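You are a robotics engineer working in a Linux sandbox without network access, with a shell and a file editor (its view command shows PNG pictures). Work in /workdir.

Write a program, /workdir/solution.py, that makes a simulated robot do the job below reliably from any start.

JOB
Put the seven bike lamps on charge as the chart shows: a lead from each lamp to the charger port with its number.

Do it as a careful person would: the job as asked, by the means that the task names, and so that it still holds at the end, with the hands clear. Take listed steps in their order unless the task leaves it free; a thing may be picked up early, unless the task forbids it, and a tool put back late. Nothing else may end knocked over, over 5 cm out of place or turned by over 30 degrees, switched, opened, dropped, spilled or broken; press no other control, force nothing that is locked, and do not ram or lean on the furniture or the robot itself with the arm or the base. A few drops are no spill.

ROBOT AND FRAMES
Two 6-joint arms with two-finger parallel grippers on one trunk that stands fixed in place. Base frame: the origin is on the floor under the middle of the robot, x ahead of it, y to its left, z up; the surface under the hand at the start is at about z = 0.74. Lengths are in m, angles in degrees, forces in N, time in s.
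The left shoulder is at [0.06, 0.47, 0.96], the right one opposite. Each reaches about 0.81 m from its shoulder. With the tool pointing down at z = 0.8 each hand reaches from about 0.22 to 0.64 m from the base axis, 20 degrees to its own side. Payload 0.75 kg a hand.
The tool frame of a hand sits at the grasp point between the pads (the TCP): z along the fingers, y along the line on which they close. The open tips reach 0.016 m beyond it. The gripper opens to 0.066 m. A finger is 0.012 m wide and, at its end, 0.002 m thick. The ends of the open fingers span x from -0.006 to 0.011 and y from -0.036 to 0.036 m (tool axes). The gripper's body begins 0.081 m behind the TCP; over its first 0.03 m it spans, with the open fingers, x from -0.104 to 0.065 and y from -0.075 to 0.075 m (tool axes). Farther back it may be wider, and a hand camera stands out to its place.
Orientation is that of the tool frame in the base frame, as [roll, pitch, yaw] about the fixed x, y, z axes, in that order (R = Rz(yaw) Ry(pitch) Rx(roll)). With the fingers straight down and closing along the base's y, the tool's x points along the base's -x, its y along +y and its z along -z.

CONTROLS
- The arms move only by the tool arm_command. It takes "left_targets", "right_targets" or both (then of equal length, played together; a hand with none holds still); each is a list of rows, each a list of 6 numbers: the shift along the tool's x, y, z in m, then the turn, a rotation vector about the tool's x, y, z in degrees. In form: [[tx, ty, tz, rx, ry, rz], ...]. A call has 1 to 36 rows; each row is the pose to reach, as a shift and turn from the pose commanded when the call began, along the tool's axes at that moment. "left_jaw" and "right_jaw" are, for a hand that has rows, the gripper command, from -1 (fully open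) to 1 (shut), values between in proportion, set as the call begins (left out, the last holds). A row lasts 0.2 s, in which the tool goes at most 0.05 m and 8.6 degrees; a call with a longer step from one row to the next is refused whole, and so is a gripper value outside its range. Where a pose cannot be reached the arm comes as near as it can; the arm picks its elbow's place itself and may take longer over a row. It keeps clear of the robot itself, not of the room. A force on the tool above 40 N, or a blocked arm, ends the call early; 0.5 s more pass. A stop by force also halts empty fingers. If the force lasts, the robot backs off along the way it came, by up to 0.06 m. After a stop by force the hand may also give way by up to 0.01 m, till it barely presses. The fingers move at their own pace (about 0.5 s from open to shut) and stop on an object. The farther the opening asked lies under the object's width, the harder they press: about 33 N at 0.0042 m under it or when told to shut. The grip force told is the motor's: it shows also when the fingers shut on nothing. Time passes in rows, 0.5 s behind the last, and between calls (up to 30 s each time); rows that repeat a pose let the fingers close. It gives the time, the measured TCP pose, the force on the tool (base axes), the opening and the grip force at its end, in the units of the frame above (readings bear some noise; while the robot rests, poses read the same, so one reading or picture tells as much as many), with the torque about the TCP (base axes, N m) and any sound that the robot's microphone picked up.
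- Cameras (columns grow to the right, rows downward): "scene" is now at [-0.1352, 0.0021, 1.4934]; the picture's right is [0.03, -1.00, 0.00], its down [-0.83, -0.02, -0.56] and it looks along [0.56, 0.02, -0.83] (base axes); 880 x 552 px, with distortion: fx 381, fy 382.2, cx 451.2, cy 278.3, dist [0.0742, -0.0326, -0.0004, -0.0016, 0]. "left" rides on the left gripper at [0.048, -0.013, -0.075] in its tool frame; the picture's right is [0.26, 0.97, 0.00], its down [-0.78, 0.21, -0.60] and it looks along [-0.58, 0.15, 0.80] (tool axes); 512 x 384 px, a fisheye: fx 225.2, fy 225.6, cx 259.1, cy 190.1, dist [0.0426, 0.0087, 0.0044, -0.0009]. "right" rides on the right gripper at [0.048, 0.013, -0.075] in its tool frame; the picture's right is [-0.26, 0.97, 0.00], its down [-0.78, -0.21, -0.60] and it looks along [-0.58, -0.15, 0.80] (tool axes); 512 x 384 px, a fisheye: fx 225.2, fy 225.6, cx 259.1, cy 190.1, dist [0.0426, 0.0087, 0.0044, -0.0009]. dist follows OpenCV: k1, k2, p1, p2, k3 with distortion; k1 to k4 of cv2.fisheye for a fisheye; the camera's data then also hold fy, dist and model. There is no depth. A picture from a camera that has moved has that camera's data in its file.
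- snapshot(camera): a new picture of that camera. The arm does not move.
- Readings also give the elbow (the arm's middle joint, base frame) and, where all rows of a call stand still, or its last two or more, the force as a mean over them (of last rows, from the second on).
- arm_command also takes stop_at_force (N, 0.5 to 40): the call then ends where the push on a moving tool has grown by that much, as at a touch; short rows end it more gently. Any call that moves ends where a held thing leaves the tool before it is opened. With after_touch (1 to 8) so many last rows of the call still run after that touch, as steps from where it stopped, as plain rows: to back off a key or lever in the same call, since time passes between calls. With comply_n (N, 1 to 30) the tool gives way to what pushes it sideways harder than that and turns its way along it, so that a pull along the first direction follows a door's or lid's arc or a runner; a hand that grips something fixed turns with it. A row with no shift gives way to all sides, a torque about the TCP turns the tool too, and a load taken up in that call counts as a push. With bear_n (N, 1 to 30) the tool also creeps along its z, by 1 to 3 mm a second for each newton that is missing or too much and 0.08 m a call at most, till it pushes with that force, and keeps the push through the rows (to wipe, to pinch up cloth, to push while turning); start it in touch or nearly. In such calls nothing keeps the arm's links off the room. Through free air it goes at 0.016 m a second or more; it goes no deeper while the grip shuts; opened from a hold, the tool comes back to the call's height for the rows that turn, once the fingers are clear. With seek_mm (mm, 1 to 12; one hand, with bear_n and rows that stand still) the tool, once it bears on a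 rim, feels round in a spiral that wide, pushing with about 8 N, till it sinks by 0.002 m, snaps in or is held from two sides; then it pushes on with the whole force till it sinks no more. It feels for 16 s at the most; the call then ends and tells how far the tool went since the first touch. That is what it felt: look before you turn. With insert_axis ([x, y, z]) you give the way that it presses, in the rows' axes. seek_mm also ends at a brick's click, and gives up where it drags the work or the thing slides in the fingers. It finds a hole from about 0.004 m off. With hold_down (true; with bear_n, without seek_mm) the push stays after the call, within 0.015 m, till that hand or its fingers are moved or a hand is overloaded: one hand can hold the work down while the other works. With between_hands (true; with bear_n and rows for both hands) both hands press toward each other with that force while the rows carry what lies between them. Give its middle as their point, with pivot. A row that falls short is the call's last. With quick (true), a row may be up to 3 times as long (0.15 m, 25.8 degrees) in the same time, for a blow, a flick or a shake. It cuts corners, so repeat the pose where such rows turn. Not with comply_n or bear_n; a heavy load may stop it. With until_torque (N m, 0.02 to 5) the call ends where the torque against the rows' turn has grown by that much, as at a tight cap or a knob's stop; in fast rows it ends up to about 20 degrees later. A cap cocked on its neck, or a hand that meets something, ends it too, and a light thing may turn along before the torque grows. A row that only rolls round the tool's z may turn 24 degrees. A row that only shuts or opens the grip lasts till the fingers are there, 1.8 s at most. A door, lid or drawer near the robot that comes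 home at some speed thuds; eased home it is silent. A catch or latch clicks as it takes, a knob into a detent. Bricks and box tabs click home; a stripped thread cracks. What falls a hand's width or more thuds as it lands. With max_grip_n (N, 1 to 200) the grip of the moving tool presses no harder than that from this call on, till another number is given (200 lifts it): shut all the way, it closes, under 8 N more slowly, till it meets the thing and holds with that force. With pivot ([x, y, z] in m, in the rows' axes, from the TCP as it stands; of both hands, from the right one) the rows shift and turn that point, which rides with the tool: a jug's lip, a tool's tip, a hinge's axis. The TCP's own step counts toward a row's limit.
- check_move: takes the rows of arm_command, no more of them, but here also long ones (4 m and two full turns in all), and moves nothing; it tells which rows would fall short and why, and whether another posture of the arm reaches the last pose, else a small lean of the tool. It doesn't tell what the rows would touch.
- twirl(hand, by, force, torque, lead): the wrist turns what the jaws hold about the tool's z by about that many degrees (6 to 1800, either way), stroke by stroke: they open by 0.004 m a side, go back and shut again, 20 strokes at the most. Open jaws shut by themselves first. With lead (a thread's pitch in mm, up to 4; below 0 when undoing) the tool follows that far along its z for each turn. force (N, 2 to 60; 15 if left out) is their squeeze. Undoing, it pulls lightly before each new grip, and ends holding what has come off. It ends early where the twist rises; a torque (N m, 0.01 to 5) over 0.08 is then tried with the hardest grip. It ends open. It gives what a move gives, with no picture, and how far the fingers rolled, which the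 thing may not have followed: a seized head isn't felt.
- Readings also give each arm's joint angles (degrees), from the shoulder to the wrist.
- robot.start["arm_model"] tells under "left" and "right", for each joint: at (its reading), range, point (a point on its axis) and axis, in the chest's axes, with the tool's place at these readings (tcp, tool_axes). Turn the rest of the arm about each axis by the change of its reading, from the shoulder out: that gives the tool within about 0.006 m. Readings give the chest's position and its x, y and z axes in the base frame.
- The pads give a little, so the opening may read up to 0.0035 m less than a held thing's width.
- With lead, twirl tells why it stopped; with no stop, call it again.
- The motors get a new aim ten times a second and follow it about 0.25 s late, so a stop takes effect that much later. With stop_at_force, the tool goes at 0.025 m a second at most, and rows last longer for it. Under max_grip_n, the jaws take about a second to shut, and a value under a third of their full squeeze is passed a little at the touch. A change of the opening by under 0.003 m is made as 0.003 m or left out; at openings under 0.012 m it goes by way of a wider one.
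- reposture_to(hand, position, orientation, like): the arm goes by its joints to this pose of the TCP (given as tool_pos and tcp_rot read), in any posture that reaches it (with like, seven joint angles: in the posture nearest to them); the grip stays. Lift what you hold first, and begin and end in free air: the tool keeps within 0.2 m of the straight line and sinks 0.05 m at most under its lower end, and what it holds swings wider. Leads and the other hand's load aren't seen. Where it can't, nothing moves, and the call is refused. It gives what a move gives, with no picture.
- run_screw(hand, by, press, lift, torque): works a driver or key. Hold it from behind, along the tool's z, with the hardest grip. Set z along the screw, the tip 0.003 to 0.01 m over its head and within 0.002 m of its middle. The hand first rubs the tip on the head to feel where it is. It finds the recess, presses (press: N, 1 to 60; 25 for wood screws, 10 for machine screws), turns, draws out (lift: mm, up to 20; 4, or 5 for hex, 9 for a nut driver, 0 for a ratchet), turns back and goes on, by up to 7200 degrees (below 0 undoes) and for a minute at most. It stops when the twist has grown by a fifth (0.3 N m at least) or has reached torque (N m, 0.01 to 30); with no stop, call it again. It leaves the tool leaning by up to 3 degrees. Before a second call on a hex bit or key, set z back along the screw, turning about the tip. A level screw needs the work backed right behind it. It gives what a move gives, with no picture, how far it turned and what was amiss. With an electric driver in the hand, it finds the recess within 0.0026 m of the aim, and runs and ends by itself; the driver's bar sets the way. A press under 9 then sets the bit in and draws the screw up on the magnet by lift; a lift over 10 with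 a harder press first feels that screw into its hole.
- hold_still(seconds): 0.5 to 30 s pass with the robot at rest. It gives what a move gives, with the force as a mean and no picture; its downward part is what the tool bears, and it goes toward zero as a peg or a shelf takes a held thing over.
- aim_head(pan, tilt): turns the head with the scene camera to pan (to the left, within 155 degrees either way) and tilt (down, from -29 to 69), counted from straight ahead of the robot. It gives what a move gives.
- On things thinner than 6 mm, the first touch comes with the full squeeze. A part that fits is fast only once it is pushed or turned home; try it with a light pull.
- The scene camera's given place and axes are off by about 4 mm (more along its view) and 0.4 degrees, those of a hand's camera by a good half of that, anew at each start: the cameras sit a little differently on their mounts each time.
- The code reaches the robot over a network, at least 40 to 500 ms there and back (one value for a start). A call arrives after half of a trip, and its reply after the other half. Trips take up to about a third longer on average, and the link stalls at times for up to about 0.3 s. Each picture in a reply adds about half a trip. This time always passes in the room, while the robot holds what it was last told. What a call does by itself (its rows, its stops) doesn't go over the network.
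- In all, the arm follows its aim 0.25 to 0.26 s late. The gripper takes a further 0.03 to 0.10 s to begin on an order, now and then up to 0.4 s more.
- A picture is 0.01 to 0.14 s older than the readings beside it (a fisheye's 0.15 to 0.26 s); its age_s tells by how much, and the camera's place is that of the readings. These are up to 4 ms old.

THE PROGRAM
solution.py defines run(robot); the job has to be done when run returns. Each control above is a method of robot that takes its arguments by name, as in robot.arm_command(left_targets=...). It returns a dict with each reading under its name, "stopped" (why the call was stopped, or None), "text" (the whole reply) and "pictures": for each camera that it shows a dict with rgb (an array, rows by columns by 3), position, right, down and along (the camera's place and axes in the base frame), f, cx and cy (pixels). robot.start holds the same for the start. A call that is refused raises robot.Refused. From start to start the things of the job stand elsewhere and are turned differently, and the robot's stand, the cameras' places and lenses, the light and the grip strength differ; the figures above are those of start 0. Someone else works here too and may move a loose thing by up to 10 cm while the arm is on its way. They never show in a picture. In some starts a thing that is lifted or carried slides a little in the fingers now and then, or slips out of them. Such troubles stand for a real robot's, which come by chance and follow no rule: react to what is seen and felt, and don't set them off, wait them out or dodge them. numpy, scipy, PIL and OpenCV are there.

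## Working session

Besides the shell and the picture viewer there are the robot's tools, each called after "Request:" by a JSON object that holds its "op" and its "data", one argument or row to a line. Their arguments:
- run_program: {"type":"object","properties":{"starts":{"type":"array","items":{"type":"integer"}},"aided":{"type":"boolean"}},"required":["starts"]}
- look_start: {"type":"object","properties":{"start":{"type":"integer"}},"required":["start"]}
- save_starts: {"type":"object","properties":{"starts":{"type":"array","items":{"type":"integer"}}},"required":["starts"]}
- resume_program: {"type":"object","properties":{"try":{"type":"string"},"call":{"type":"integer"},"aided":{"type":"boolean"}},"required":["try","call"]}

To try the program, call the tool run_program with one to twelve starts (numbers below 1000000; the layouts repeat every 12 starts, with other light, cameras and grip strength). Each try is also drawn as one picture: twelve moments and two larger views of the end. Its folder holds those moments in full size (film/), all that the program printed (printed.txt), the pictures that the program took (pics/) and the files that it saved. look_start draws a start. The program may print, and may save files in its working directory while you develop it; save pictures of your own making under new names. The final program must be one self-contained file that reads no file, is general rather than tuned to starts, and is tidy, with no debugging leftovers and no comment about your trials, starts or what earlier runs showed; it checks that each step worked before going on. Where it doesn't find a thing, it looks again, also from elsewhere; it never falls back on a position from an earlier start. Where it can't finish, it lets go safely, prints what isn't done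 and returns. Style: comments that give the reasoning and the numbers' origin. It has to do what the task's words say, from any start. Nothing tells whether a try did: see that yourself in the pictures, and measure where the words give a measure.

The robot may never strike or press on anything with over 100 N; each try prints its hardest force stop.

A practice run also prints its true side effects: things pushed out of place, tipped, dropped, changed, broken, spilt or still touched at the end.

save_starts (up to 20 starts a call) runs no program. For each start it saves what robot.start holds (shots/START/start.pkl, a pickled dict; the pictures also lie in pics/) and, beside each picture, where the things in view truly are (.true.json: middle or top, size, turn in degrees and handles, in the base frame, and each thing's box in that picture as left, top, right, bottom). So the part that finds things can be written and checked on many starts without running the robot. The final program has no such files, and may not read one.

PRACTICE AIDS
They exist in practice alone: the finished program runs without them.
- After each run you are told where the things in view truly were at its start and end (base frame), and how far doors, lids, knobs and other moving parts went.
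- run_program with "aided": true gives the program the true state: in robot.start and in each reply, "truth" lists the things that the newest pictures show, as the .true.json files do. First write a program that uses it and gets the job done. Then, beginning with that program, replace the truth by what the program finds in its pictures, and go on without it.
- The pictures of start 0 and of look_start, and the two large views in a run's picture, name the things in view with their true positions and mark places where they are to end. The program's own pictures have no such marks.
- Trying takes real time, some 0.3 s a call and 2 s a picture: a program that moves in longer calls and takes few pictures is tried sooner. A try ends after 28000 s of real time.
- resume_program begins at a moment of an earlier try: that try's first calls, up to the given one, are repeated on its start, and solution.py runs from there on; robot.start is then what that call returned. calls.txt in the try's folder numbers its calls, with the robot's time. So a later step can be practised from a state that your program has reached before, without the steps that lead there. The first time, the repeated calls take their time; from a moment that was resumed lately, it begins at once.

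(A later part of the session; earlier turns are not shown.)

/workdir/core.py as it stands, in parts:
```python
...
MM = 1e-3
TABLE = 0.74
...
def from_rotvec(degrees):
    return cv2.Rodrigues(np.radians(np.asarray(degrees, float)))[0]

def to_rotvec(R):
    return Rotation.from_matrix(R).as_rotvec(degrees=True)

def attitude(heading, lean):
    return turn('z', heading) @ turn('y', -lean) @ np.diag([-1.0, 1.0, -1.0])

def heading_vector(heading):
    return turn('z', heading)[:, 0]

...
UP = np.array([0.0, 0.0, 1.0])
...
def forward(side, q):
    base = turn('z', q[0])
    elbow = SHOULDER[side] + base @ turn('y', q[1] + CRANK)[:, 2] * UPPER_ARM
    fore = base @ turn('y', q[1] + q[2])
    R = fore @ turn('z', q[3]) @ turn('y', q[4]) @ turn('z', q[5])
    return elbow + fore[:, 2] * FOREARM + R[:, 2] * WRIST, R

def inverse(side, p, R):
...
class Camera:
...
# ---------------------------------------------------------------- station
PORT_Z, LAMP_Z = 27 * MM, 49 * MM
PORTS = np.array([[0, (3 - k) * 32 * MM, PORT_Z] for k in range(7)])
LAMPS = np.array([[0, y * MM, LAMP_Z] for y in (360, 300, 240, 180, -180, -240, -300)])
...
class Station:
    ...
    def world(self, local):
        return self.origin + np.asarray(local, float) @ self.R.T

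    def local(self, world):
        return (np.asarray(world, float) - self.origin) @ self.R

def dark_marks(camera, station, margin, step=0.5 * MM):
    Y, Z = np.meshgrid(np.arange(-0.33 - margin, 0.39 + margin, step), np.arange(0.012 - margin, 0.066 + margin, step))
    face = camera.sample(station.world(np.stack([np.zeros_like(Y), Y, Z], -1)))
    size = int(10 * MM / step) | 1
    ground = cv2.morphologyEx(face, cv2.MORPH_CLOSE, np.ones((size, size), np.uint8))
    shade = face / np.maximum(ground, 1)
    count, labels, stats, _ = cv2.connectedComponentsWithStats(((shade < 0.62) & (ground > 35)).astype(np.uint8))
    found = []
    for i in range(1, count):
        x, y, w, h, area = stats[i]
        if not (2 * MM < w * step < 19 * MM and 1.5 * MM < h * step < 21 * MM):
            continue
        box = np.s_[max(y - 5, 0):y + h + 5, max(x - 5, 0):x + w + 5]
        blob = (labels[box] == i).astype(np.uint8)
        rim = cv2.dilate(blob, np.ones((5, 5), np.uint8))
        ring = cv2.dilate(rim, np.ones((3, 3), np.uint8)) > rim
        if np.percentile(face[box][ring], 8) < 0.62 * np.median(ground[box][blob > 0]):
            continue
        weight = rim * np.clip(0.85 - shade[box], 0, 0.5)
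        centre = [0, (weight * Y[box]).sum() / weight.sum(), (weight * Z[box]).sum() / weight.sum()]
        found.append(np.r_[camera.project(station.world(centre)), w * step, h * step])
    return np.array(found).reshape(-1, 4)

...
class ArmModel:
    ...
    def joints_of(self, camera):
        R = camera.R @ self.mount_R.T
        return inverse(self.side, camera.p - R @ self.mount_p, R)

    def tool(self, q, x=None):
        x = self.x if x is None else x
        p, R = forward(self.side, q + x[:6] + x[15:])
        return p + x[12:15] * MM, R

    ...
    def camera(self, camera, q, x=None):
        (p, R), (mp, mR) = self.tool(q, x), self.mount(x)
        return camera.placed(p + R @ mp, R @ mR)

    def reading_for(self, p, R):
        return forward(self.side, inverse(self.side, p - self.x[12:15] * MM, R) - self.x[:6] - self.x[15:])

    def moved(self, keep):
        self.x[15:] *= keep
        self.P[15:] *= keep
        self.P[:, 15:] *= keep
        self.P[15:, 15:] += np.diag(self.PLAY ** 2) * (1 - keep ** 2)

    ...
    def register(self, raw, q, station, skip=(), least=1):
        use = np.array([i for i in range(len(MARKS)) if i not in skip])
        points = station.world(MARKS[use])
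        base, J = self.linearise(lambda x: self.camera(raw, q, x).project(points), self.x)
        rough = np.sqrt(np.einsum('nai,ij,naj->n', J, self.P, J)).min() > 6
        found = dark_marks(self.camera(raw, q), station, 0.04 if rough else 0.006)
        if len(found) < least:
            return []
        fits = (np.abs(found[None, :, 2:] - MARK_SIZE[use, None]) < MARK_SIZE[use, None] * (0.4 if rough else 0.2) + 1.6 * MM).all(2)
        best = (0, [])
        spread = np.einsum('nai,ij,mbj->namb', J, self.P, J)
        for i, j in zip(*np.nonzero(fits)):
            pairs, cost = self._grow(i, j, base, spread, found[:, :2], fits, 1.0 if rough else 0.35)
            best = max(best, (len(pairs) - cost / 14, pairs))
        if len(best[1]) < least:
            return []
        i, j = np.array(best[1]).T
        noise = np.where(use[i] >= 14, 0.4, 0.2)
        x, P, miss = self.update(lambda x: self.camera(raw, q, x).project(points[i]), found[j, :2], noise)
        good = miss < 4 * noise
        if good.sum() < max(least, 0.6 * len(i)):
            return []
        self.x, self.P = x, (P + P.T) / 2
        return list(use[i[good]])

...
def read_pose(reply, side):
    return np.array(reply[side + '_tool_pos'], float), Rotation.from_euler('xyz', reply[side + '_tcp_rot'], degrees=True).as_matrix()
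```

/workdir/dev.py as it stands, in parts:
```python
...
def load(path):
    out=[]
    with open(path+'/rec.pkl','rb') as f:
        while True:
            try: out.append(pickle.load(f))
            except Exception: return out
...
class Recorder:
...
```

View /tmp/a.png

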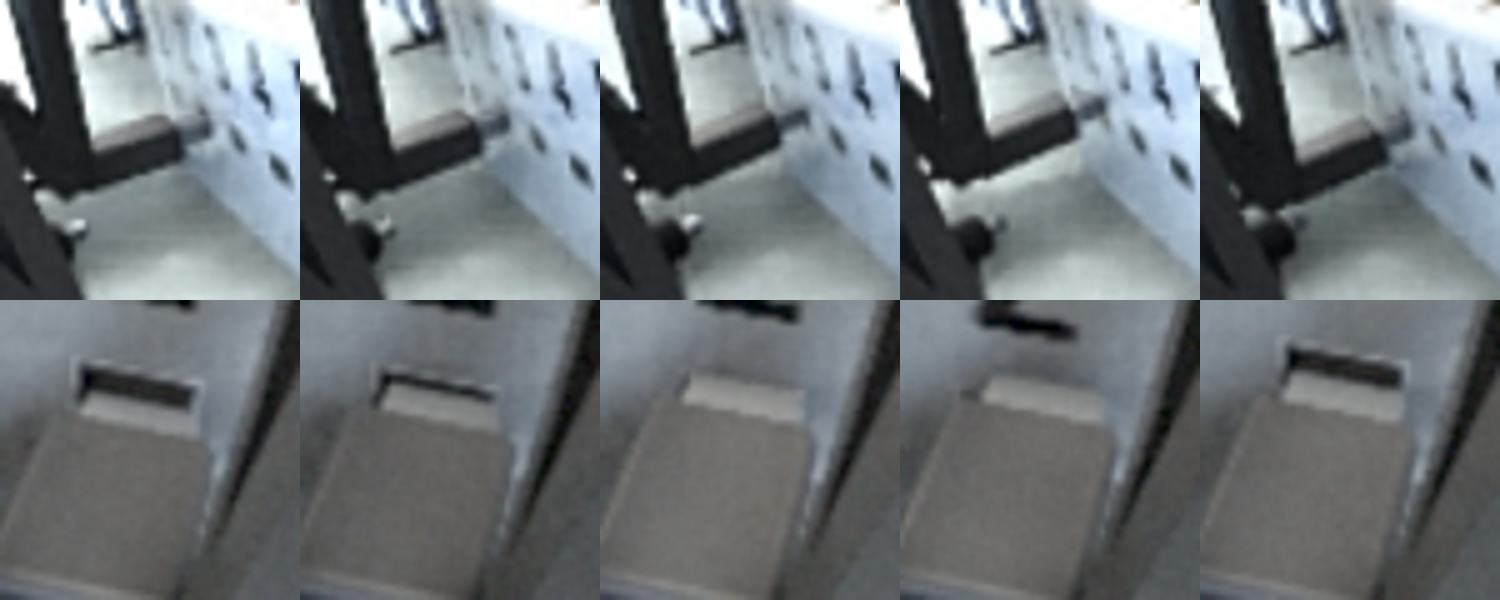

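```bash
cd /workdir
cat > t5.py <<'EOF'
from exp import *; import dev
np.set_printoptions(precision=2,suppress=True,linewidth=200)
def jac(side,q):
    p,R=forward(side,q); J=np.zeros((6,6))
    for i in range(6):
        d=np.zeros(6); d[i]=0.01; p2,R2=forward(side,q+d); J[:3,i]=(p2-p)/np.radians(0.01); J[3:,i]=to_rotvec(R2@R.T)/0.01
    return J
def track(d,side):
    R=dev.load(d); cmd=read_pose(R[0][2],side); out=[]
    for i,e in enumerate(R):
        if e[0]=='arm_command' and side+'_targets' in e[1]:
            row=np.array(e[1][side+'_targets'][-1]); cmd=(cmd[0]+cmd[1]@row[:3],cmd[1]@from_rotvec(row[3:]))
            if e[2]['stopped']: cmd=read_pose(e[2],side)
            q=inverse(side,*read_pose(e[2],side)); qc=inverse(side,*cmd); w=np.r_[e[2][side+'_wrist_force'],e[2][side+'_torque']]
            out.append((i,q,qc-q,-jac(side,q).T@w,w))
    return out
if __name__=='__main__':
    A=[]
    for d in ('runs/006_start14','runs/006_start10','runs/008_start14'):
        o=track(d,'left')
        if '14' in d and '006' in d:
            for i,q,e,t,w in o: print(i,e,t,w)
        E=np.array([x[2] for x in o]); T=np.array([x[3] for x in o])
        for j in range(6):
            c=np.polyfit(E[:,j],T[:,j],1); print(d,j,c,'Nm/rad %.1f'%np.degrees(c[0]),'res',np.std(T[:,j]-np.polyval(c,E[:,j])).round(2),'range',E[:,j].min().round(2),E[:,j].max().round(2))
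EOF
python t5.py
```

```text
2 [-0.1   0.28  0.07 -0.45 -0.2   0.92] [ 0.17  1.51  0.99 -0.11 -0.03  0.05] [-0.2  -0.5   2.9   0.03  0.01  0.1 ]
4 [-0.12 -1.01  0.32  1.43  0.1  -1.43] [ 0.23 -1.02  0.43 -0.02  0.39 -0.05] [ 2.6  -2.2  -3.5  -0.01 -0.09 -0.03]
6 [ 0.1   0.14 -0.16  0.02  0.03 -0.02] [-0.18  0.37 -1.07  0.21 -0.7   0.04] [-3.2   4.1   1.9  -0.14  0.   -0.04]
8 [ 0.06 -0.62 -0.14 -0.44  0.55  0.59] [ 0.32 -0.57  0.96 -0.07  0.83 -0.02] [ 3.3  -2.7  -2.7  -0.04 -0.11 -0.04]
10 [ 0.12  0.6  -0.6  -0.12 -0.19  0.41] [-0.13  0.58 -0.4   0.05 -0.49  0.02] [-1.6   1.7   2.2   0.08  0.1   0.05]
12 [ 0.06  0.51  0.06  0.48 -0.75 -0.45] [ 0.1  -0.26 -1.32  0.16 -0.79  0.01] [-3.1   2.5   1.3   0.1   0.08  0.04]
14 [ 0.02  0.45  0.03  0.22 -0.29 -0.16] [-0.07  0.28 -0.54  0.09 -0.44  0.04] [-1.7   1.6   1.6   0.04  0.05  0.06]
16 [-0.09 -1.06 -0.25  0.   -0.03 -0.13] [ 0.57 -0.91 -0.16  0.15  0.31 -0.02] [ 0.   -1.4  -2.4  -0.1  -0.09 -0.05]
18 [-0.14  0.74 -0.92  0.    0.33 -0.11] [ 0.27 -0.45 -1.54  0.2  -0.94 -0.01] [-4.5   3.8   0.8  -0.07 -0.09 -0.04]
20 [ 0.15  0.32 -0.2   0.    0.01  0.02] [-0.13 -0.3  -1.4   0.06 -0.91 -0.04] [-3.8   4.2   1.   -0.09 -0.1  -0.08]
22 [ 0.21  0.34 -0.24 -0.01  0.05  0.04] [-0.58 -0.01 -1.37 -0.05 -1.04 -0.02] [-3.6   5.    1.7  -0.07 -0.08 -0.05]
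24 [ 0.57  0.34 -0.39  0.15  0.03  0.14] [ 0.35 -0.78 -2.35  0.31 -1.52  0.02] [-6.8   5.7   1.2  -0.04 -0.1   0.01]
26 [ 1.12  0.22 -0.33  0.24 -0.42  0.64] [ 1.36 -0.59 -2.71  0.66 -1.84  0.06] [-9.7   6.1   2.2  -0.08 -0.07  0.04]
28 [ 1.63  0.01 -0.23  0.44 -0.7   0.72] [ 2.2  -0.99 -3.63  0.97 -2.47  0.05] [-13.1    7.5    2.7   -0.03  -0.02   0.04]
30 [ 2.11  0.12 -0.6   0.6  -0.69  0.83] [ 2.51 -1.36 -3.94  1.1  -2.62  0.06] [-14.     7.7    2.3   -0.04  -0.02   0.05]
32 [ 2.61 -0.11 -0.46  0.9  -0.95  1.17] [ 3.15 -1.51 -4.56  1.34 -3.15  0.11] [-16.8    8.9    3.     0.01  -0.02   0.12]
34 [ 3.01  0.26 -1.29  0.92 -0.68  1.27] [ 3.84 -2.   -5.15  1.58 -3.45  0.12] [-18.9    9.4    2.7    0.    -0.05   0.13]
36 [ 0.03  0.24 -0.23  0.23  0.1   0.01] [-0.29 -0.02 -1.47  0.11 -1.19  0.05] [-5.2   5.3   1.9  -0.15 -0.09  0.  ]
38 [-0.02 -1.43 -0.67  0.01  0.42 -0.04] [ 0.09 -1.52 -0.56  0.07  0.24 -0.02] [ 0.7  -0.8  -3.1  -0.06 -0.12 -0.04]
40 [-0.04  0.17  0.27 -0.15 -0.78  0.07] [-0.32 -0.39 -1.35 -0.05 -1.07 -0.03] [-2.9   3.8   1.    0.11  0.05 -0.01]
42 [ 0.14  0.05  0.7   0.18 -1.1   0.05] [ 0.52  0.34 -1.31  0.26 -1.31 -0.02] [-5.    3.7   3.1   0.08  0.12  0.  ]
44 [ 0.16  0.12  0.54  0.14 -0.38  0.01] [ 0.15  1.3   0.03  0.04 -0.55 -0.  ] [-2.    1.6   3.4   0.04  0.07  0.01]
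46 [ 0.16 -1.35 -0.14 -0.08  0.12  0.06] [ 0.2  -0.96  0.36  0.02  0.8   0.01] [ 2.2  -2.7  -3.   -0.05 -0.11 -0.01]
48 [ 0.12  0.35 -0.35  0.17  0.25  0.02] [-0.2  -0.3  -1.22 -0.02 -0.67  0.  ] [-3.    2.1   0.5   0.   -0.05  0.  ]
50 [ 0.12  0.56 -0.53  0.25  0.19 -0.1 ] [ 0.08 -0.53 -1.32  0.06 -0.7  -0.01] [-3.1   1.5   0.1   0.03  0.02 -0.01]
52 [ 0.26  0.66 -0.88  0.19  0.43  0.11] [-0.09 -0.29 -1.21 -0.01 -0.74  0.01] [-3.    1.8   0.7   0.08  0.02  0.02]
54 [ 0.41  0.71 -0.84  0.24  0.33  0.11] [-0.31 -0.21 -1.83 -0.   -1.05  0.03] [-5.1   3.4   1.3  -0.06 -0.12  0.02]
56 [ 0.63  0.4  -0.78  0.72 -0.41  0.  ] [ 0.77 -0.51 -3.21  0.32 -1.88 -0.01] [-9.9   3.5   2.2  -0.02 -0.1  -0.01]
58 [ 0.97  0.18 -1.1   0.83 -0.66  0.24] [ 1.13 -1.96 -5.34  0.57 -2.89  0.06] [-14.4    4.9    1.     0.04  -0.04   0.06]
60 [ 1.24  0.02 -1.42  0.85 -0.8   0.51] [ 1.38 -3.14 -6.64  0.75 -3.4   0.07] [-16.8    5.6   -0.5   -0.01  -0.01   0.07]
62 [ 1.52 -0.21 -1.68  1.06 -0.79  0.38] [ 2.24 -4.1  -7.19  1.05 -3.44  0.1 ] [-18.     4.2   -2.3   -0.01  -0.05   0.1 ]
64 [ 1.21  0.15 -0.83  0.91 -0.41 -0.18] [ 1.16 -1.5  -4.05  0.5  -2.16  0.01] [-11.7    3.5    0.6   -0.07  -0.14   0.  ]
66 [ 0.01  0.11 -0.11  0.64 -0.3  -0.15] [-0.42 -0.39 -1.65  0.08 -0.94  0.09] [-4.5   3.    0.7  -0.14 -0.06  0.07]
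68 [ 0.07 -1.34  0.11  0.35 -0.25 -0.25] [-0.11 -0.57  0.25 -0.08  0.46 -0.01] [ 1.9  -0.7  -1.8  -0.03 -0.1  -0.02]
runs/006_start14 0 [ 1.25 -0.09] Nm/rad 71.8 res 0.33 range -0.14 3.01
runs/006_start14 1 [ 0.51 -0.68] Nm/rad 29.1 res 1.03 range -1.43 0.74
runs/006_start14 2 [ 2.86 -0.81] Nm/rad 163.8 res 1.38 range -1.68 0.7
runs/006_start14 3 [0.61 0.11] Nm/rad 35.2 res 0.35 range -0.45 1.43
runs/006_start14 4 [ 1.85 -0.73] Nm/rad 106.1 res 0.88 range -1.1 0.55
runs/006_start14 5 [0.06 0.01] Nm/rad 3.4 res 0.03 range -1.43 1.27
runs/006_start10 0 [ 1.29 -0.06] Nm/rad 74.1 res 0.27 range -0.18 2.83
runs/006_start10 1 [ 0.95 -0.77] Nm/rad 54.4 res 1.36 range -1.96 0.85
runs/006_start10 2 [ 3.59 -1.13] Nm/rad 205.8 res 1.1 range -1.62 0.76
runs/006_start10 3 [0.6 0.4] Nm/rad 34.2 res 0.31 range -1.29 0.78
runs/006_start10 4 [ 2.07 -0.43] Nm/rad 118.5 res 1.01 range -1.91 0.26
runs/006_start10 5 [0.03 0.  ] Nm/rad 1.8 res 0.05 range -0.82 1.54
runs/008_start14 0 [0.64 0.09] Nm/rad 36.7 res 0.34 range -0.24 1.06
runs/008_start14 1 [ 0.18 -0.09] Nm/rad 10.5 res 0.66 range -1.93 0.74
runs/008_start14 2 [ 1.69 -0.99] Nm/rad 97.1 res 1.33 range -0.92 1.39
runs/008_start14 3 [0.04 0.14] Nm/rad 2.0 res 0.21 range -0.45 1.43
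runs/008_start14 4 [ 0.26 -0.47] Nm/rad 15.0 res 1.14 range -1.02 0.55
runs/008_start14 5 [0.04 0.01] Nm/rad 2.1 res 0.03 range -1.43 0.92
```

```bash
cd /workdir; python - <<'EOF'
import re
s=open('core.py').read()
s=s.replace("PORT_Z, LAMP_Z = 27 * MM, 49 * MM","PORT_Z, LAMP_Z = 31.5 * MM, 53.5 * MM").replace("np.arange(0.012 - margin, 0.066 + margin, step)","np.arange(0.016 - margin, 0.070 + margin, step)")
s+='''

def jacobian(side, q, point):
    """Metres of `point` (tool axes) per degree of each joint."""
    def at(q):
        p, R = forward(side, q)
        return p + R @ point
    return np.stack([(at(q + d) - at(q)) / 0.01 for d in np.eye(6) * 0.01], 1)

class Hand:
    GIVE = np.array([0.65, 0.2, 0.22, 0.65, 0.45, 4.0])

    def __init__(self, robot, side, station):
        self.robot, self.side, self.station = robot, side, station
        self.model = ArmModel(side, robot.start)
        self.reply = robot.start
        self.aim = read_pose(robot.start, side)
        self.sag = np.array([0, -0.2, 0, 0, 0, 0.0])
        self.drag = np.array([0.13, 0.65, 0.5, 0.25, 0.3, 0.25])
        self.filled = set()

    def joints(self):
        return inverse(self.side, *read_pose(self.reply, self.side))

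    def pose(self):
        return self.model.tool(self.joints())

    def force(self):
        return np.array(self.reply[self.side + '_wrist_force'])

    def gap(self):
        return self.reply[self.side + '_finger_gap']

    def send(self, poses, gap=None, **options):
        if gap is not None:
            options[self.side + '_jaw'] = float(1 - gap / 0.033)
        (p0, R0), before = self.aim, self.joints()
        rows = [np.r_[R0.T @ (p - p0), to_rotvec(R0.T @ R)].tolist() for p, R in poses]
        self.reply = self.robot.arm_command(**{self.side + '_targets': rows}, **options)
        self.aim = read_pose(self.reply, self.side) if 'now the measured' in self.reply['text'] else poses[-1]
        self.model.moved(np.exp(-np.abs(self.joints() - before).max() / 25) ** 1.0 * 0.98)
        return self.reply

    def move(self, *poses, step=0.03, hold=1, learn=True, **options):
        q = start = self.joints()
        lag = inverse(self.side, *self.aim) - q
        way = np.zeros(6)
        rows, (pa, Ra) = [], self.pose()
        for p, R in poses:
            turn_ = to_rotvec(Ra.T @ R)
            n = int(max(1, np.ceil(np.linalg.norm(p - pa) / step), np.ceil(np.linalg.norm(turn_) / 6)))
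            for i in range(1, n + 1):
                goal = self.model.joints_for(pa + (p - pa) * i / n, Ra @ from_rotvec(turn_ * i / n))
                moves = np.abs(goal - q) > 0.03
                way = np.where(moves, np.sign(goal - q), way)
                lag = np.where(moves, self.sag + way * self.drag, lag)
                q = np.where(moves, goal, q)
                rows.append(forward(self.side, q + lag))
            pa, Ra = p, R
        self.send(rows + rows[-1:] * hold, **options)
        if learn and not self.reply['stopped']:
            miss = np.clip(q - self.joints(), -0.6, 0.6) * (way != 0)
            self.sag += 0.5 * miss
            self.drag = np.maximum(self.drag + 0.15 * miss * way, 0.05)
        return self.reply

    def look(self, least=1):
        reply = self.robot.snapshot(camera=self.side)
        self.truth = reply.get('truth')
        raw = Camera(reply['pictures'][self.side])
        q = self.model.joints_of(raw)
        self.marks = self.model.register(raw, q, self.station, self.filled, least)
        self.camera, self.at = self.model.camera(raw, q), self.model.tool(q)
        return self.camera
'''
s=s.replace('''    def reading_for(self, p, R):
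        return forward(self.side, inverse(self.side, p - self.x[12:15] * MM, R) - self.x[:6] - self.x[15:])
''','''    def joints_for(self, p, R):
        return inverse(self.side, p - self.x[12:15] * MM, R) - self.x[:6] - self.x[15:]

    def reading_for(self, p, R):
        return forward(self.side, self.joints_for(p, R))
''').replace("return list(use[i[good]])","return sorted(use[i[good]].tolist())")
open('core.py','w').write(s)
EOF
cat > exp2.py <<'EOF'
from core import *
import os
np.set_printoptions(precision=1,suppress=True,linewidth=190)
TRUE=Station(0.5205,0.010,0)
def calibrate(h):
    sg=1 if h.side=='left' else -1; st=h.station; n=0
    for (x,y,z,hd,ln) in ((-.06,.13,.09,-10,42),(-.07,.22,.07,-35,25),(-.08,.06,.06,0,32),(-.10,.26,.12,10,20)):
        h.move((st.world([x,sg*y,z]),attitude(sg*hd,ln)),gap=0); h.look(least=9 if not n else 3); n+=len(h.marks); print('cal',h.robot.n,len(h.marks),h.model.x[:15])
def near(h,p,name):
    T=[t for t in h.truth if t['name']==name]; t=min(T,key=lambda t:np.linalg.norm(np.array(t['centre'])[:2]-p[:2])); return np.array(t['centre']),t['yaw']+90,t
PAD=np.array([0.002,0,0.011])
def grasp(h,c,hd,name,lean,width,ahead=0.003):
    R=attitude(hd,lean); d=heading_vector(hd); g=np.r_[c[:2],TABLE+0.0055]+d*ahead-R@PAD
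    h.move((g+UP*0.07-d*0.03,R),(g+UP*0.025-d*0.005,R),gap=width+0.016); h.look()
    print('hover',h.robot.n,(h.at[0]-(g+UP*0.025-d*0.005))*1000,h.marks)
    c,hd,t=near(h,c,name); R=attitude(hd,lean); d=heading_vector(hd); g=np.r_[c[:2],TABLE+0.0055]+d*ahead-R@PAD
    h.move((g+UP*0.008,R),(g-UP*0.003,R),step=0.01,learn=False); print('down',h.robot.n,(h.pose()[0]-g)*1000,h.force())
    h.send([h.aim]*3,gap=0); h.look(); c2,hd2,t=near(h,c,name); print('shut',h.robot.n,(h.at[0]-g)*1000,h.gap(),t['centre'],t['yaw'],t['tilt'],h.marks)
    c2[2]=TABLE+t['size'][1]/2
    p,Rt=h.at; tip=Rt.T@(c2+heading_vector(hd2)*t['size'][2]/2-p); ax=Rt.T@heading_vector(hd2); print('tip',tip*1000,ax*100)
    h.move((g+UP*0.05,R)); h.look(); t=near(h,c,name)[2]; print('lift',h.robot.n,(h.at[0]-g)*1000,t['centre'],t['yaw'],t['tilt'])
    return tip,np.degrees(np.arctan2(ax[2],-ax[0]))
def approach(h,tip,lean,sock,off=(0,0,0),dists=(0.02,0.012,0.007,0.003)):
    st=h.station; R=attitude(st.heading,lean); T=st.world(sock+np.array(off)*MM); d=st.inward
    for i,dist in enumerate(dists):
        goal=T-d*dist-R@tip
        h.move(*([(goal-d*0.03+UP*0.025,R)] if i==0 else []),(goal,R))
        if i in (0,len(dists)-1): h.look()
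        p,Rt=h.pose(); print('appr',h.robot.n,(p+Rt@tip-(T-d*dist))*1000,to_rotvec(Rt@R.T),h.marks)
def rep(h,tag,tip,sock,name,look=True):
    if look: h.look()
    st=h.station; t=near(h,st.world(sock),name)[2]; p,R=h.pose()
    print(tag,h.robot.n,'t',h.reply['time'],(st.local(p+R@tip)-sock)*1000,h.force(),t['centre'],t['yaw'],t['tilt'],h.reply['stopped'],[l for l in h.reply['text'].split('\n') if 'ound' in l or 'click' in l or 'since' in l or 'hear' in l])
EOF
cat > solution.py <<'EOF'
import sys; sys.path.insert(0,'/workdir')
from exp2 import *; import dev
def run(robot):
    n=int(os.getcwd().split('start')[-1]); robot=dev.Recorder(robot); st=TRUE
    L,Rr=Hand(robot,'left',st),Hand(robot,'right',st)
    T=robot.start['truth']; kind=n%3
    if kind<2:
        h=L; Rr.move((np.array([0.33,-0.35,0.95]),attitude(0,0)))
        name,lean,width,sock=(('wide flat plug',18,0.018,PORTS[1]),('round plug',8,0.012,LAMPS[2]))[kind]
        t=[t for t in T if t['name']==name][1]; c,hd=np.array(t['centre']),t['yaw']+90
        calibrate(h)
    else:
        h=Rr; L.move((np.array([0.33,0.35,0.95]),attitude(0,0)))
        name,lean,width,sock='small flat plug',10,0.013,LAMPS[4]
        calibrate(h); c,hd,t=near(h,np.array([0.42,-0.3]),name)
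    tip,ln=grasp(h,c,hd,name,lean,width); tip[1]=0
    approach(h,tip,ln,sock); rep(h,'near',tip,sock,name,False)
    ax=[float(v) for v in h.aim[1].T@st.inward]
    h.send([h.aim]*3,bear_n=12,seek_mm=3,insert_axis=ax); rep(h,'seek',tip,sock,name)
EOF
```

```text
(no output)
```

Request:
{"op": "run_program", "data": {
  "starts": [12,13,14,15,16,17],
  "aided": true
}}

```text
start 12: the program ran to its end; ended at 44 s after 24 calls; force stops 0; side effects: lamp lead1 a is still touched; picture: runs/009_start12/film.png
truly, at the start (base frame, m): black charging lead middle [0.313, 0.258, 0.743]; wide flat plug middle [0.4, 0.34, 0.745], turned -54.0 degrees; round plug middle [0.423, 0.305, 0.746], turned -57.0 degrees; black charging lead middle [0.298, 0.153, 0.744]; wide flat plug middle [0.422, 0.128, 0.745], turned -103.0 degrees; round plug middle [0.392, 0.097, 0.746], turned -106.0 degrees; black charging lead middle [0.294, 0.06, 0.742]; wide flat plug middle [0.41, 0.033, 0.745], turned -113.0 degrees; round plug middle [0.394, -0.005, 0.746], turned -113.0 degrees; black charging lead middle [0.377, -0.213, 0.742]; wide flat plug middle [0.476, -0.162, 0.745], turned -59.0 degrees; round plug middle [0.498, -0.198, 0.746], turned -59.0 degrees; white charging lead middle [0.307, 0.195, 0.743]; wide flat plug middle [0.417, 0.219, 0.745], turned -88.0 degrees; small flat plug middle [0.43, 0.183, 0.744], turned -93.0 degrees; white charging lead middle [0.289, -0.092, 0.742]
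truly, at the end (base frame, m): black charging lead middle [0.313, 0.258, 0.743]; wide flat plug middle [0.4, 0.34, 0.745], turned -54.0 degrees; round plug middle [0.423, 0.305, 0.746], turned -57.0 degrees; black charging lead middle [0.374, 0.095, 0.749]; wide flat plug middle [0.506, 0.074, 0.77], turned -90.0 degrees; round plug middle [0.455, 0.057, 0.746], turned -85.0 degrees; black charging lead middle [0.294, 0.06, 0.742]; wide flat plug middle [0.41, 0.033, 0.745], turned -113.0 degrees; round plug middle [0.394, -0.005, 0.746], turned -113.0 degrees; black charging lead middle [0.377, -0.213, 0.742]; wide flat plug middle [0.476, -0.162, 0.745], turned -59.0 degrees; round plug middle [0.498, -0.198, 0.746], turned -59.0 degrees; white charging lead middle [0.307, 0.195, 0.743]; wide flat plug middle [0.417, 0.219, 0.745], turned -88.0 degrees; small flat plug middle [0.43, 0.183, 0.744], turned -93.0 degrees; white charging lead middle [0.289, -0.092, 0.742]
cal 3 15 [-2.   0.3 -0.3  5.  -0.1  3.7  0.2 -0.5  0.2 -0.  -0.   0.  -0.8 -1.8 -0.1]
cal 5 5 [-1.7  0.1  0.   5.5 -0.6  3.5  0.1 -1.1 -0.5 -0.2  0.   0.  -1.  -3.7  0.1]
cal 7 7 [-1.7  0.2 -0.2  5.6 -0.5  3.4  0.6 -0.7 -0.4 -0.2  0.   0.  -1.7 -3.4  0.1]
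cal 9 7 [-1.6  0.2 -0.2  5.6 -0.6  3.5  0.8 -0.4 -0.3 -0.2 -0.   0.  -2.4 -3.9  0.1]
hover 11 [ 1.4  3.7 -0.5] [0, 7, 11, 14]
down 12 [ 0.4 -0.1  3.3] [-12.6  11.3  17.4]
shut 14 [-1.1 -6.6  3.5] 0.017 [0.421, 0.122, 0.745] -105.0 90 [0, 6, 7, 8, 11, 14, 20]
tip [-15.   -0.1  21. ] [-94.7  -3.2  32. ]
lift 16 [-1.3 -1.3 48.3] [0.42, 0.127, 0.79] -104.0 89
appr 18 [-0.4  2.4 -1.3] [-0.   0.3  0.2] [5, 6, 8, 15, 19]
appr 19 [-1.5 -0.  -0.3] [0.1 0.1 0.1] [5, 6, 8, 15, 19]
appr 20 [ 0.2 -0.4  0.3] [0.1 0.  0.1] [5, 6, 8, 15, 19]
appr 22 [-0.3 -1.1 -0.4] [-0.1  0.1 -0.2] [3, 4, 5, 6, 9, 18, 19]
near 22 t 27.9 [-3.3 -1.1 -0.4] [-4.1  5.4  0.5] [0.495, 0.074, 0.772] -91.0 90 None []
seek 24 t 43.2 [ 8.8 -1.5 -3. ] [-2.7  3.3 -2.5] [0.506, 0.074, 0.77] -90.0 90 stopped in row 3 (left hand): it sank and bears again, or is held from two sides; the commanded pose is now the measured one ['the left tool went since the first touch: [0.0093, 0.0006, -0.0004]', 'heard: snap']

start 13: the program ran to its end; ended at 41 s after 24 calls; force stops 0; side effects: lamp lead1 b is still touched; picture: runs/009_start13/film.png
truly, at the start (base frame, m): black charging lead middle [0.311, 0.365, 0.743]; wide flat plug middle [0.446, 0.357, 0.745], turned -96.0 degrees; round plug middle [0.399, 0.323, 0.746], turned -90.0 degrees; black charging lead middle [0.344, 0.08, 0.742]; wide flat plug middle [0.43, 0.162, 0.745], turned -57.0 degrees; round plug middle [0.453, 0.127, 0.746], turned -57.0 degrees; black charging lead middle [0.293, -0.023, 0.743]; wide flat plug middle [0.403, 0.039, 0.745], turned -66.0 degrees; round plug middle [0.398, 0.003, 0.746], turned -62.0 degrees; black charging lead middle [0.343, -0.2, 0.742]; wide flat plug middle [0.437, -0.132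, 0.745], turned -58.0 degrees; round plug middle [0.46, -0.168, 0.746], turned -58.0 degrees; white charging lead middle [0.358, 0.284, 0.742]; wide flat plug middle [0.474, 0.262, 0.745], turned -108.0 degrees; small flat plug middle [0.459, 0.224, 0.744], turned -114.0 degrees; white charging lead middle [0.328, -0.073, 0.742]
truly, at the end (base frame, m): black charging lead middle [0.311, 0.365, 0.743]; wide flat plug middle [0.446, 0.357, 0.745], turned -96.0 degrees; round plug middle [0.4, 0.322, 0.746], turned -90.0 degrees; black charging lead middle [0.381, 0.237, 0.756]; wide flat plug middle [0.452, 0.169, 0.745], turned -146.0 degrees; round plug middle [0.506, 0.25, 0.793], turned -90.0 degrees; black charging lead middle [0.293, -0.023, 0.743]; wide flat plug middle [0.403, 0.039, 0.745], turned -66.0 degrees; round plug middle [0.398, 0.003, 0.746], turned -62.0 degrees; black charging lead middle [0.343, -0.2, 0.742]; wide flat plug middle [0.437, -0.132, 0.745], turned -58.0 degrees; round plug middle [0.46, -0.168, 0.746], turned -58.0 degrees; white charging lead middle [0.358, 0.285, 0.742]; wide flat plug middle [0.474, 0.262, 0.745], turned -108.0 degrees; small flat plug middle [0.459, 0.224, 0.744], turned -114.0 degrees; white charging lead middle [0.328, -0.073, 0.742]
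cal 3 18 [ 0.5 -0.2  0.3  0.2  0.3  0.8 -0.2  0.3 -0.2  0.   0.   0.   0.2  1.   0. ]
cal 5 7 [ 0.4 -0.1 -0.4 -1.7  0.6  2.7  1.   0.3  0.5  0.1 -0.1  0.   0.2  3.1 -0.1]
cal 7 10 [ 0.4 -0.1 -0.3 -1.6  0.6  2.6  1.   0.2  0.2  0.2 -0.2  0.   0.5  2.5 -0.1]
cal 9 7 [ 0.5 -0.2 -0.2 -1.6  0.6  2.7  1.4  0.6  0.6  0.2 -0.2  0.   0.5  1.6 -0.2]
hover 11 [ 2.7  1.5 -0.2] [2, 10, 16]
down 12 [ 1.3 -2.9  3.3] [-5.8  3.6  9.2]
shut 14 [ 0.4 -1.5  3.1] 0.0106 [0.454, 0.127, 0.746] -57.0 90 [2, 10, 15]
tip [-18.6   1.1  17.1] [-99.    0.3  14.3]
lift 16 [-1.2  0.9 44.9] [0.452, 0.129, 0.788] -57.0 90
appr 18 [ 0.2 -1.7  0.8] [-0.5 -0.1  0.2] [0, 1, 9, 14, 15]
appr 19 [ 0.6 -0.4  1.2] [-0.1 -0.2 -0.2] [0, 1, 9, 14, 15]
appr 20 [-0.  -0.5 -0.4] [-0.   0.2 -0.2] [0, 1, 9, 14, 15]
appr 22 [-0.1 -0.2  0.5] [-0.2  0.2  0.3] [0, 1, 14]
near 22 t 28.8 [-3.1 -0.2  0.5] [-3.8  1.9  0.7] [0.494, 0.25, 0.794] -90.0 90 None []
seek 24 t 40.6 [ 9.8 -0.7 -1.4] [-0.4  1.3  2.7] [0.506, 0.25, 0.793] -90.0 87 stopped in row 3 (left hand): it sank and bears again, or is held from two sides; the commanded pose is now the measured one ['the left tool went since the first touch: [0.0065, -0.0003, -0.0007]', 'heard: snap']

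start 14: the program crashed; ended at 17 s after 12 calls; force stops 0; side effects: none; picture: runs/009_start14/film.png
truly, at the start (base frame, m): black charging lead middle [0.346, 0.333, 0.742]; wide flat plug middle [0.454, 0.383, 0.745], turned -75.0 degrees; round plug middle [0.464, 0.343, 0.746], turned -75.0 degrees; black charging lead middle [0.333, 0.117, 0.742]; wide flat plug middle [0.451, 0.129, 0.745], turned -94.0 degrees; round plug middle [0.448, 0.087, 0.746], turned -94.0 degrees; black charging lead middle [0.329, -0.007, 0.742]; wide flat plug middle [0.436, 0.046, 0.745], turned -74.0 degrees; round plug middle [0.447, 0.005, 0.746], turned -74.0 degrees; black charging lead middle [0.353, -0.225, 0.743]; wide flat plug middle [0.446, -0.151, 0.745], turned -61.0 degrees; round plug middle [0.467, -0.187, 0.746], turned -61.0 degrees; white charging lead middle [0.317, 0.247, 0.742]; wide flat plug middle [0.435, 0.239, 0.745], turned -104.0 degrees; small flat plug middle [0.424, 0.198, 0.744], turned -104.0 degrees; white charging lead middle [0.353, -0.089, 0.742]
truly, at the end (base frame, m): black charging lead middle [0.346, 0.333, 0.742]; wide flat plug middle [0.454, 0.383, 0.745], turned -75.0 degrees; round plug middle [0.464, 0.343, 0.746], turned -75.0 degrees; black charging lead middle [0.333, 0.117, 0.742]; wide flat plug middle [0.451, 0.129, 0.745], turned -94.0 degrees; round plug middle [0.448, 0.087, 0.746], turned -94.0 degrees; black charging lead middle [0.329, -0.007, 0.742]; wide flat plug middle [0.436, 0.046, 0.745], turned -74.0 degrees; round plug middle [0.447, 0.005, 0.746], turned -74.0 degrees; black charging lead middle [0.353, -0.225, 0.743]; wide flat plug middle [0.446, -0.151, 0.745],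 turned -61.0 degrees; round plug middle [0.467, -0.187, 0.746], turned -61.0 degrees; white charging lead middle [0.317, 0.247, 0.742]; wide flat plug middle [0.435, 0.239, 0.745], turned -104.0 degrees; small flat plug middle [0.424, 0.198, 0.744], turned -104.0 degrees; white charging lead middle [0.353, -0.089, 0.742]
cal 3 14 [-1.5 -0.1  0.3  2.1  0.6  2.1 -0.1 -0.4 -0.1  0.   0.   0.   0.2 -1.6  0. ]
cal 5 9 [-1.7 -0.3  0.   3.4  0.8  0.7  1.4  1.2  0.8 -0.2 -0.1 -0.  -0.2 -2.3 -0.1]
cal 7 9 [-1.7 -0.4  0.2  3.3  0.8  0.7  1.3  1.3  0.6 -0.2 -0.2 -0.   0.  -1.8 -0.1]
cal 9 7 [-1.6 -0.3  0.1  3.2  0.7  0.9  1.3  1.6  0.2 -0.2 -0.3 -0.   0.3 -2.5 -0.1]
hover 11 [ -24.  -155.1   52.7] [3, 4, 9, 10, 17, 18]
Traceback (most recent call last):
  File "solution.py", line 16, in run
    tip,ln=grasp(h,c,hd,name,lean,width); tip[1]=0
           ~~~~~^^^^^^^^^^^^^^^^^^^^^^^^
  File "/workdir/exp2.py", line 17, in grasp
    h.move((g+UP*0.008,R),(g-UP*0.003,R),step=0.01,learn=False); print('down',h.robot.n,(h.pose()[0]-g)*1000,h.force())
    ~~~~~~^^^^^^^^^^^^^^^^^^^^^^^^^^^^^^^^^^^^^^^^^^^^^^^^^^^^^
  File "/workdir/core.py", line 342, in move
    self.send(rows + rows[-1:] * hold, **options)
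    ~~~~~~~~~^^^^^^^^^^^^^^^^^^^^^^^^^^^^^^^^^^^^
  File "/workdir/core.py", line 321, in send
    self.reply = self.robot.arm_command(**{self.side + '_targets': rows}, **options)
                 ~~~~~~~~~~~~~~~~~~~~~~^^^^^^^^^^^^^^^^^^^^^^^^^^^^^^^^^^^^^^^^^^^^^
  File "/workdir/dev.py", line 31, in call
    try: r=getattr(s.robot,name)(**k)
           ~~~~~~~~~~~~~~~~~~~~~^^^^^
Refused: row 1 steps farther than a row can; nothing moved

start 15: the program ran to its end; ended at 40 s after 24 calls; force stops 0; side effects: lamp lead1 a is still touched; picture: runs/009_start15/film.png
truly, at the start (base frame, m): black charging lead middle [0.377, 0.302, 0.742]; wide flat plug middle [0.493, 0.325, 0.745], turned -89.0 degrees; round plug middle [0.495, 0.283, 0.746], turned -89.0 degrees; black charging lead middle [0.281, 0.108, 0.742]; wide flat plug middle [0.391, 0.152, 0.745], turned -78.0 degrees; round plug middle [0.4, 0.111, 0.746], turned -78.0 degrees; black charging lead middle [0.333, 0.013, 0.742]; wide flat plug middle [0.448, 0.044, 0.745], turned -85.0 degrees; round plug middle [0.452, 0.002, 0.746], turned -85.0 degrees; black charging lead middle [0.308, -0.205, 0.742]; wide flat plug middle [0.406, -0.137, 0.745], turned -65.0 degrees; round plug middle [0.423, -0.175, 0.746], turned -65.0 degrees; white charging lead middle [0.272, 0.184, 0.742]; wide flat plug middle [0.374, 0.245, 0.745], turned -69.0 degrees; small flat plug middle [0.388, 0.205, 0.744], turned -69.0 degrees; white charging lead middle [0.335, -0.083, 0.742]
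truly, at the end (base frame, m): black charging lead middle [0.377, 0.302, 0.742]; wide flat plug middle [0.493, 0.325, 0.745], turned -89.0 degrees; round plug middle [0.495, 0.283, 0.746], turned -89.0 degrees; black charging lead middle [0.368, 0.07, 0.746]; wide flat plug middle [0.497, 0.067, 0.762], turned -92.0 degrees; round plug middle [0.446, 0.113, 0.746], turned -40.0 degrees; black charging lead middle [0.333, 0.012, 0.742]; wide flat plug middle [0.448, 0.044, 0.745], turned -85.0 degrees; round plug middle [0.452, 0.002, 0.746], turned -85.0 degrees; black charging lead middle [0.308, -0.205, 0.742]; wide flat plug middle [0.406, -0.137, 0.745], turned -65.0 degrees; round plug middle [0.423, -0.175, 0.746], turned -65.0 degrees; white charging lead middle [0.272, 0.184, 0.742]; wide flat plug middle [0.374, 0.245, 0.745], turned -69.0 degrees; small flat plug middle [0.388, 0.205, 0.744], turned -69.0 degrees; white charging lead middle [0.335, -0.083, 0.742]
cal 3 16 [ 1.8  0.  -0.3 -1.2  2.  -0.8 -0.5 -0.   0.2 -0.   0.  -0.   2.1 -0.3  0. ]
cal 5 0 [ 1.8  0.  -0.3 -1.2  2.  -0.8 -0.5 -0.   0.2 -0.   0.  -0.   2.1 -0.3  0. ]
cal 7 7 [ 1.3  0.2 -0.7 -1.5  2.5 -0.7 -0.1  0.9  0.9 -0.  -0.  -0.   2.7  2.5 -0. ]
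cal 9 6 [ 1.3  0.1 -0.7 -1.9  2.5 -0.4  0.1  0.9  1.3  0.  -0.  -0.   2.7  2.  -0.1]
hover 11 [3.6 1.7 0.5] [7, 9, 10]
down 12 [ 0.4 -1.2  3.4] [-8.9  7.2 14.9]
shut 14 [ 1.5 -1.7  3.7] 0.0168 [0.392, 0.148, 0.745] -79.0 90 [3, 4, 10, 17]
tip [-14.2  -2.6  20.8] [-95.   -2.1  31.2]
lift 16 [-0.7  1.4 49.8] [0.39, 0.151, 0.791] -79.0 90
appr 18 [-0.2 -0.7  1.4] [-0.2 -0.1 -0.3] [1, 5, 6, 8, 9, 15, 19, 20]
appr 19 [-0.8 -1.3 -0.6] [0.1 0.1 0. ] [1, 5, 6, 8, 9, 15, 19, 20]
appr 20 [-1.3 -0.8  0.3] [0.1 0.2 0.1] [1, 5, 6, 8, 9, 15, 19, 20]
appr 22 [-0.2 -0.2 -0.3] [ 0.   0.2 -0. ] [5, 6, 9, 15, 19]
near 22 t 28.0 [-3.2 -0.2 -0.3] [-4.8  4.1  1.7] [0.496, 0.071, 0.771] -91.0 90 None []
seek 24 t 39.2 [ -0.9  -5.4 -10.4] [-19.4   7.9  -2.3] [0.497, 0.067, 0.762] -92.0 89 None ['the left tool went since the first touch: [0.0009, 0.0006, -0.0074]']

start 16: the program ran to its end; ended at 36 s after 24 calls; force stops 0; side effects: lamp lead1 b is still touched; picture: runs/009_start16/film.png
truly, at the start (base frame, m): black charging lead middle [0.302, 0.287, 0.743]; wide flat plug middle [0.4, 0.354, 0.745], turned -66.0 degrees; round plug middle [0.417, 0.316, 0.746], turned -69.0 degrees; black charging lead middle [0.29, 0.187, 0.744]; wide flat plug middle [0.397, 0.135, 0.745], turned -124.0 degrees; round plug middle [0.373, 0.101, 0.746], turned -125.0 degrees; black charging lead middle [0.351, 0.035, 0.742]; wide flat plug middle [0.469, 0.056, 0.745], turned -90.0 degrees; round plug middle [0.469, 0.014, 0.746], turned -90.0 degrees; black charging lead middle [0.36, -0.164, 0.744]; wide flat plug middle [0.475, -0.129, 0.745], turned -81.0 degrees; round plug middle [0.478, -0.171, 0.746], turned -81.0 degrees; white charging lead middle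 [0.286, 0.236, 0.745]; wide flat plug middle [0.398, 0.264, 0.745], turned -86.0 degrees; small flat plug middle [0.405, 0.224, 0.744], turned -90.0 degrees; white charging lead middle [0.297, -0.104, 0.742]
truly, at the end (base frame, m): black charging lead middle [0.314, 0.28, 0.744]; wide flat plug middle [0.4, 0.354, 0.745], turned -65.0 degrees; round plug middle [0.428, 0.324, 0.746], turned -71.0 degrees; black charging lead middle [0.365, 0.222, 0.759]; wide flat plug middle [0.402, 0.137, 0.745], turned -157.0 degrees; round plug middle [0.506, 0.25, 0.793], turned -90.0 degrees; black charging lead middle [0.351, 0.035, 0.742]; wide flat plug middle [0.469, 0.056, 0.745], turned -90.0 degrees; round plug middle [0.469, 0.014, 0.746], turned -90.0 degrees; black charging lead middle [0.36, -0.164, 0.744]; wide flat plug middle [0.475, -0.129, 0.745], turned -81.0 degrees; round plug middle [0.478, -0.171, 0.746], turned -81.0 degrees; white charging lead middle [0.29, 0.233, 0.748]; wide flat plug middle [0.405, 0.264, 0.746], turned -87.0 degrees; small flat plug middle [0.406, 0.224, 0.745], turned -89.0 degrees; white charging lead middle [0.297, -0.104, 0.742]
cal 3 19 [ 0.1 -0.3  0.2 -0.9  0.7  0.4 -0.3 -0.  -0.4 -0.   0.   0.  -0.3 -0.1  0.1]
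cal 5 11 [ 0.6 -0.1 -0.  -0.8 -0.1  0.8 -0.4  0.6 -1.9 -0.3  0.   0.  -1.8 -2.   0.2]
cal 7 8 [ 0.5 -0.1 -0.1 -0.9 -0.1  0.8 -0.4  0.7 -1.7 -0.4  0.   0.  -2.  -1.7  0.2]
cal 9 7 [ 0.5 -0.  -0.1 -0.8 -0.1  0.7 -0.5  0.6 -1.9 -0.4  0.   0.  -2.1 -1.3  0.2]
hover 11 [-2.3 -1.   2. ] [1, 2, 3, 4, 9, 15, 16, 17, 18]
down 12 [ 2.7 -0.6  1.8] [-9.3 10.1 16.7]
shut 14 [ 2.1 -2.8  1.9] 0.0105 [0.373, 0.101, 0.746] -125.0 90 [2, 3, 9, 16, 17]
tip [-14.1   1.1  15.4] [-98.9   0.2  14.7]
lift 16 [ 1.3  0.2 47.6] [0.372, 0.104, 0.792] -125.0 89
appr 18 [ 0.6  0.6 -2.5] [-0.3 -0.   0.1] [0, 1, 14]
appr 19 [-0.1  2.  -0.8] [-0.2  0.2 -0.1] [0, 1, 14]
appr 20 [-0.3  0.1 -1.4] [0.  0.1 0. ] [0, 1, 14]
appr 22 [-0.1 -1.8 -0.1] [ 0.  -0.1 -0. ] [0, 1, 14]
near 22 t 27.9 [-3.1 -1.8 -0.1] [-4.7  1.2  0.5] [0.495, 0.25, 0.793] -90.0 90 None []
seek 24 t 35.4 [ 7.8 -1.8 -1.7] [-3.4  2.1  5.3] [0.506, 0.25, 0.793] -90.0 87 stopped in row 3 (left hand): it sank and bears again, or is held from two sides; the commanded pose is now the measured one ['the left tool went since the first touch: [0.0054, 0.0, -0.0003]', 'heard: snap']

start 17: the program ran to its end; ended at 43 s after 24 calls; force stops 0; side effects: none; picture: runs/009_start17/film.png
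truly, at the start (base frame, m): black charging lead middle [0.357, 0.381, 0.742]; wide flat plug middle [0.475, 0.394, 0.745], turned -94.0 degrees; round plug middle [0.472, 0.352, 0.746], turned -94.0 degrees; black charging lead middle [0.342, 0.078, 0.744]; wide flat plug middle [0.447, 0.146, 0.745], turned -67.0 degrees; round plug middle [0.451, 0.105, 0.746], turned -66.0 degrees; black charging lead middle [0.29, 0.008, 0.744]; wide flat plug middle [0.402, 0.048, 0.745], turned -83.0 degrees; round plug middle [0.41, 0.006, 0.746], turned -82.0 degrees; black charging lead middle [0.366, -0.165, 0.742]; wide flat plug middle [0.485, -0.157, 0.745], turned -96.0 degrees; round plug middle [0.481, -0.199, 0.746], turned -96.0 degrees; white charging lead middle [0.332, 0.187, 0.742]; wide flat plug middle [0.442, 0.233, 0.745], turned -77.0 degrees; small flat plug middle [0.45, 0.192, 0.744], turned -77.0 degrees; white charging lead middle [0.353, 0.01, 0.743]
truly, at the end (base frame, m): black charging lead middle [0.357, 0.381, 0.742]; wide flat plug middle [0.475, 0.394, 0.745], turned -94.0 degrees; round plug middle [0.472, 0.352, 0.746], turned -94.0 degrees; black charging lead middle [0.342, 0.078, 0.744]; wide flat plug middle [0.447, 0.146, 0.745], turned -67.0 degrees; round plug middle [0.451, 0.105, 0.746], turned -66.0 degrees; black charging lead middle [0.29, 0.008, 0.744]; wide flat plug middle [0.402, 0.048, 0.745], turned -83.0 degrees; round plug middle [0.41, 0.006, 0.746], turned -82.0 degrees; black charging lead middle [0.366, -0.165, 0.742]; wide flat plug middle [0.485, -0.157, 0.745], turned -96.0 degrees; round plug middle [0.481, -0.199, 0.746], turned -96.0 degrees; white charging lead middle [0.332, 0.187, 0.742]; wide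 flat plug middle [0.442, 0.233, 0.745], turned -77.0 degrees; small flat plug middle [0.45, 0.192, 0.744], turned -77.0 degrees; white charging lead middle [0.353, 0.01, 0.743]
cal 3 17 [-0.4  0.2 -0.7 -0.4  0.8  2.8  0.4  0.2  0.5  0.  -0.1  0.   0.   0.9 -0.1]
cal 5 5 [-0.2  0.1 -0.3 -0.9  1.   3.4  0.1  0.6  0.9 -0.1 -0.   0.   0.5  0.9 -0.1]
cal 7 8 [-0.2  0.1 -0.3 -0.9  0.9  3.5 -0.   0.7  0.8 -0.1 -0.1  0.   0.7  1.3 -0.1]
cal 9 7 [-0.2  0.1 -0.2 -1.1  0.9  3.6 -0.   0.9  0.9 -0.  -0.1  0.   0.8  1.1 -0.1]
hover 11 [ -73.5 -112.9   36.7] [0, 1, 12, 13, 14, 15]
down 12 [ -72.6 -118.3   36.3] [-0.9 -1.   3.2]
shut 14 [ -74.3 -121.7   23.1] 0.0 [0.45, 0.192, 0.744] -77.0 90 [7, 8, 9, 11, 12]
tip [-109.2  102.    56. ] [-98.4   0.3  17.8]
lift 16 [ -75.1 -122.3   68.8] [0.45, 0.192, 0.744] -77.0 90
appr 18 [-4.1  1.5 26.8] [ 0.2 -0.1 -0.2] [0, 1, 2, 3, 4, 14, 15, 16, 17, 18]
appr 19 [-3.3 -3.1 22.4] [ 0.   0.1 -0.7] [0, 1, 2, 3, 4, 14, 15, 16, 17, 18]
appr 20 [-4.5 -5.6 17.7] [-0.5  0.1 -0.3] [0, 1, 2, 3, 4, 14, 15, 16, 17, 18]
appr 22 [-1.9 -3.8 16.1] [ 0.   0.2 -0.4] [0, 1, 2, 3, 4, 5, 15, 16, 17, 18, 19]
near 22 t 30.2 [-4.9 -3.8 16.1] [-2.8 -2.   0.3] [0.45, 0.192, 0.744] -77.0 90 None []
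seek 24 t 43.0 [75.2 -0.1 16.6] [-3.5 -1.7  0.2] [0.45, 0.192, 0.744] -77.0 90 None []
```

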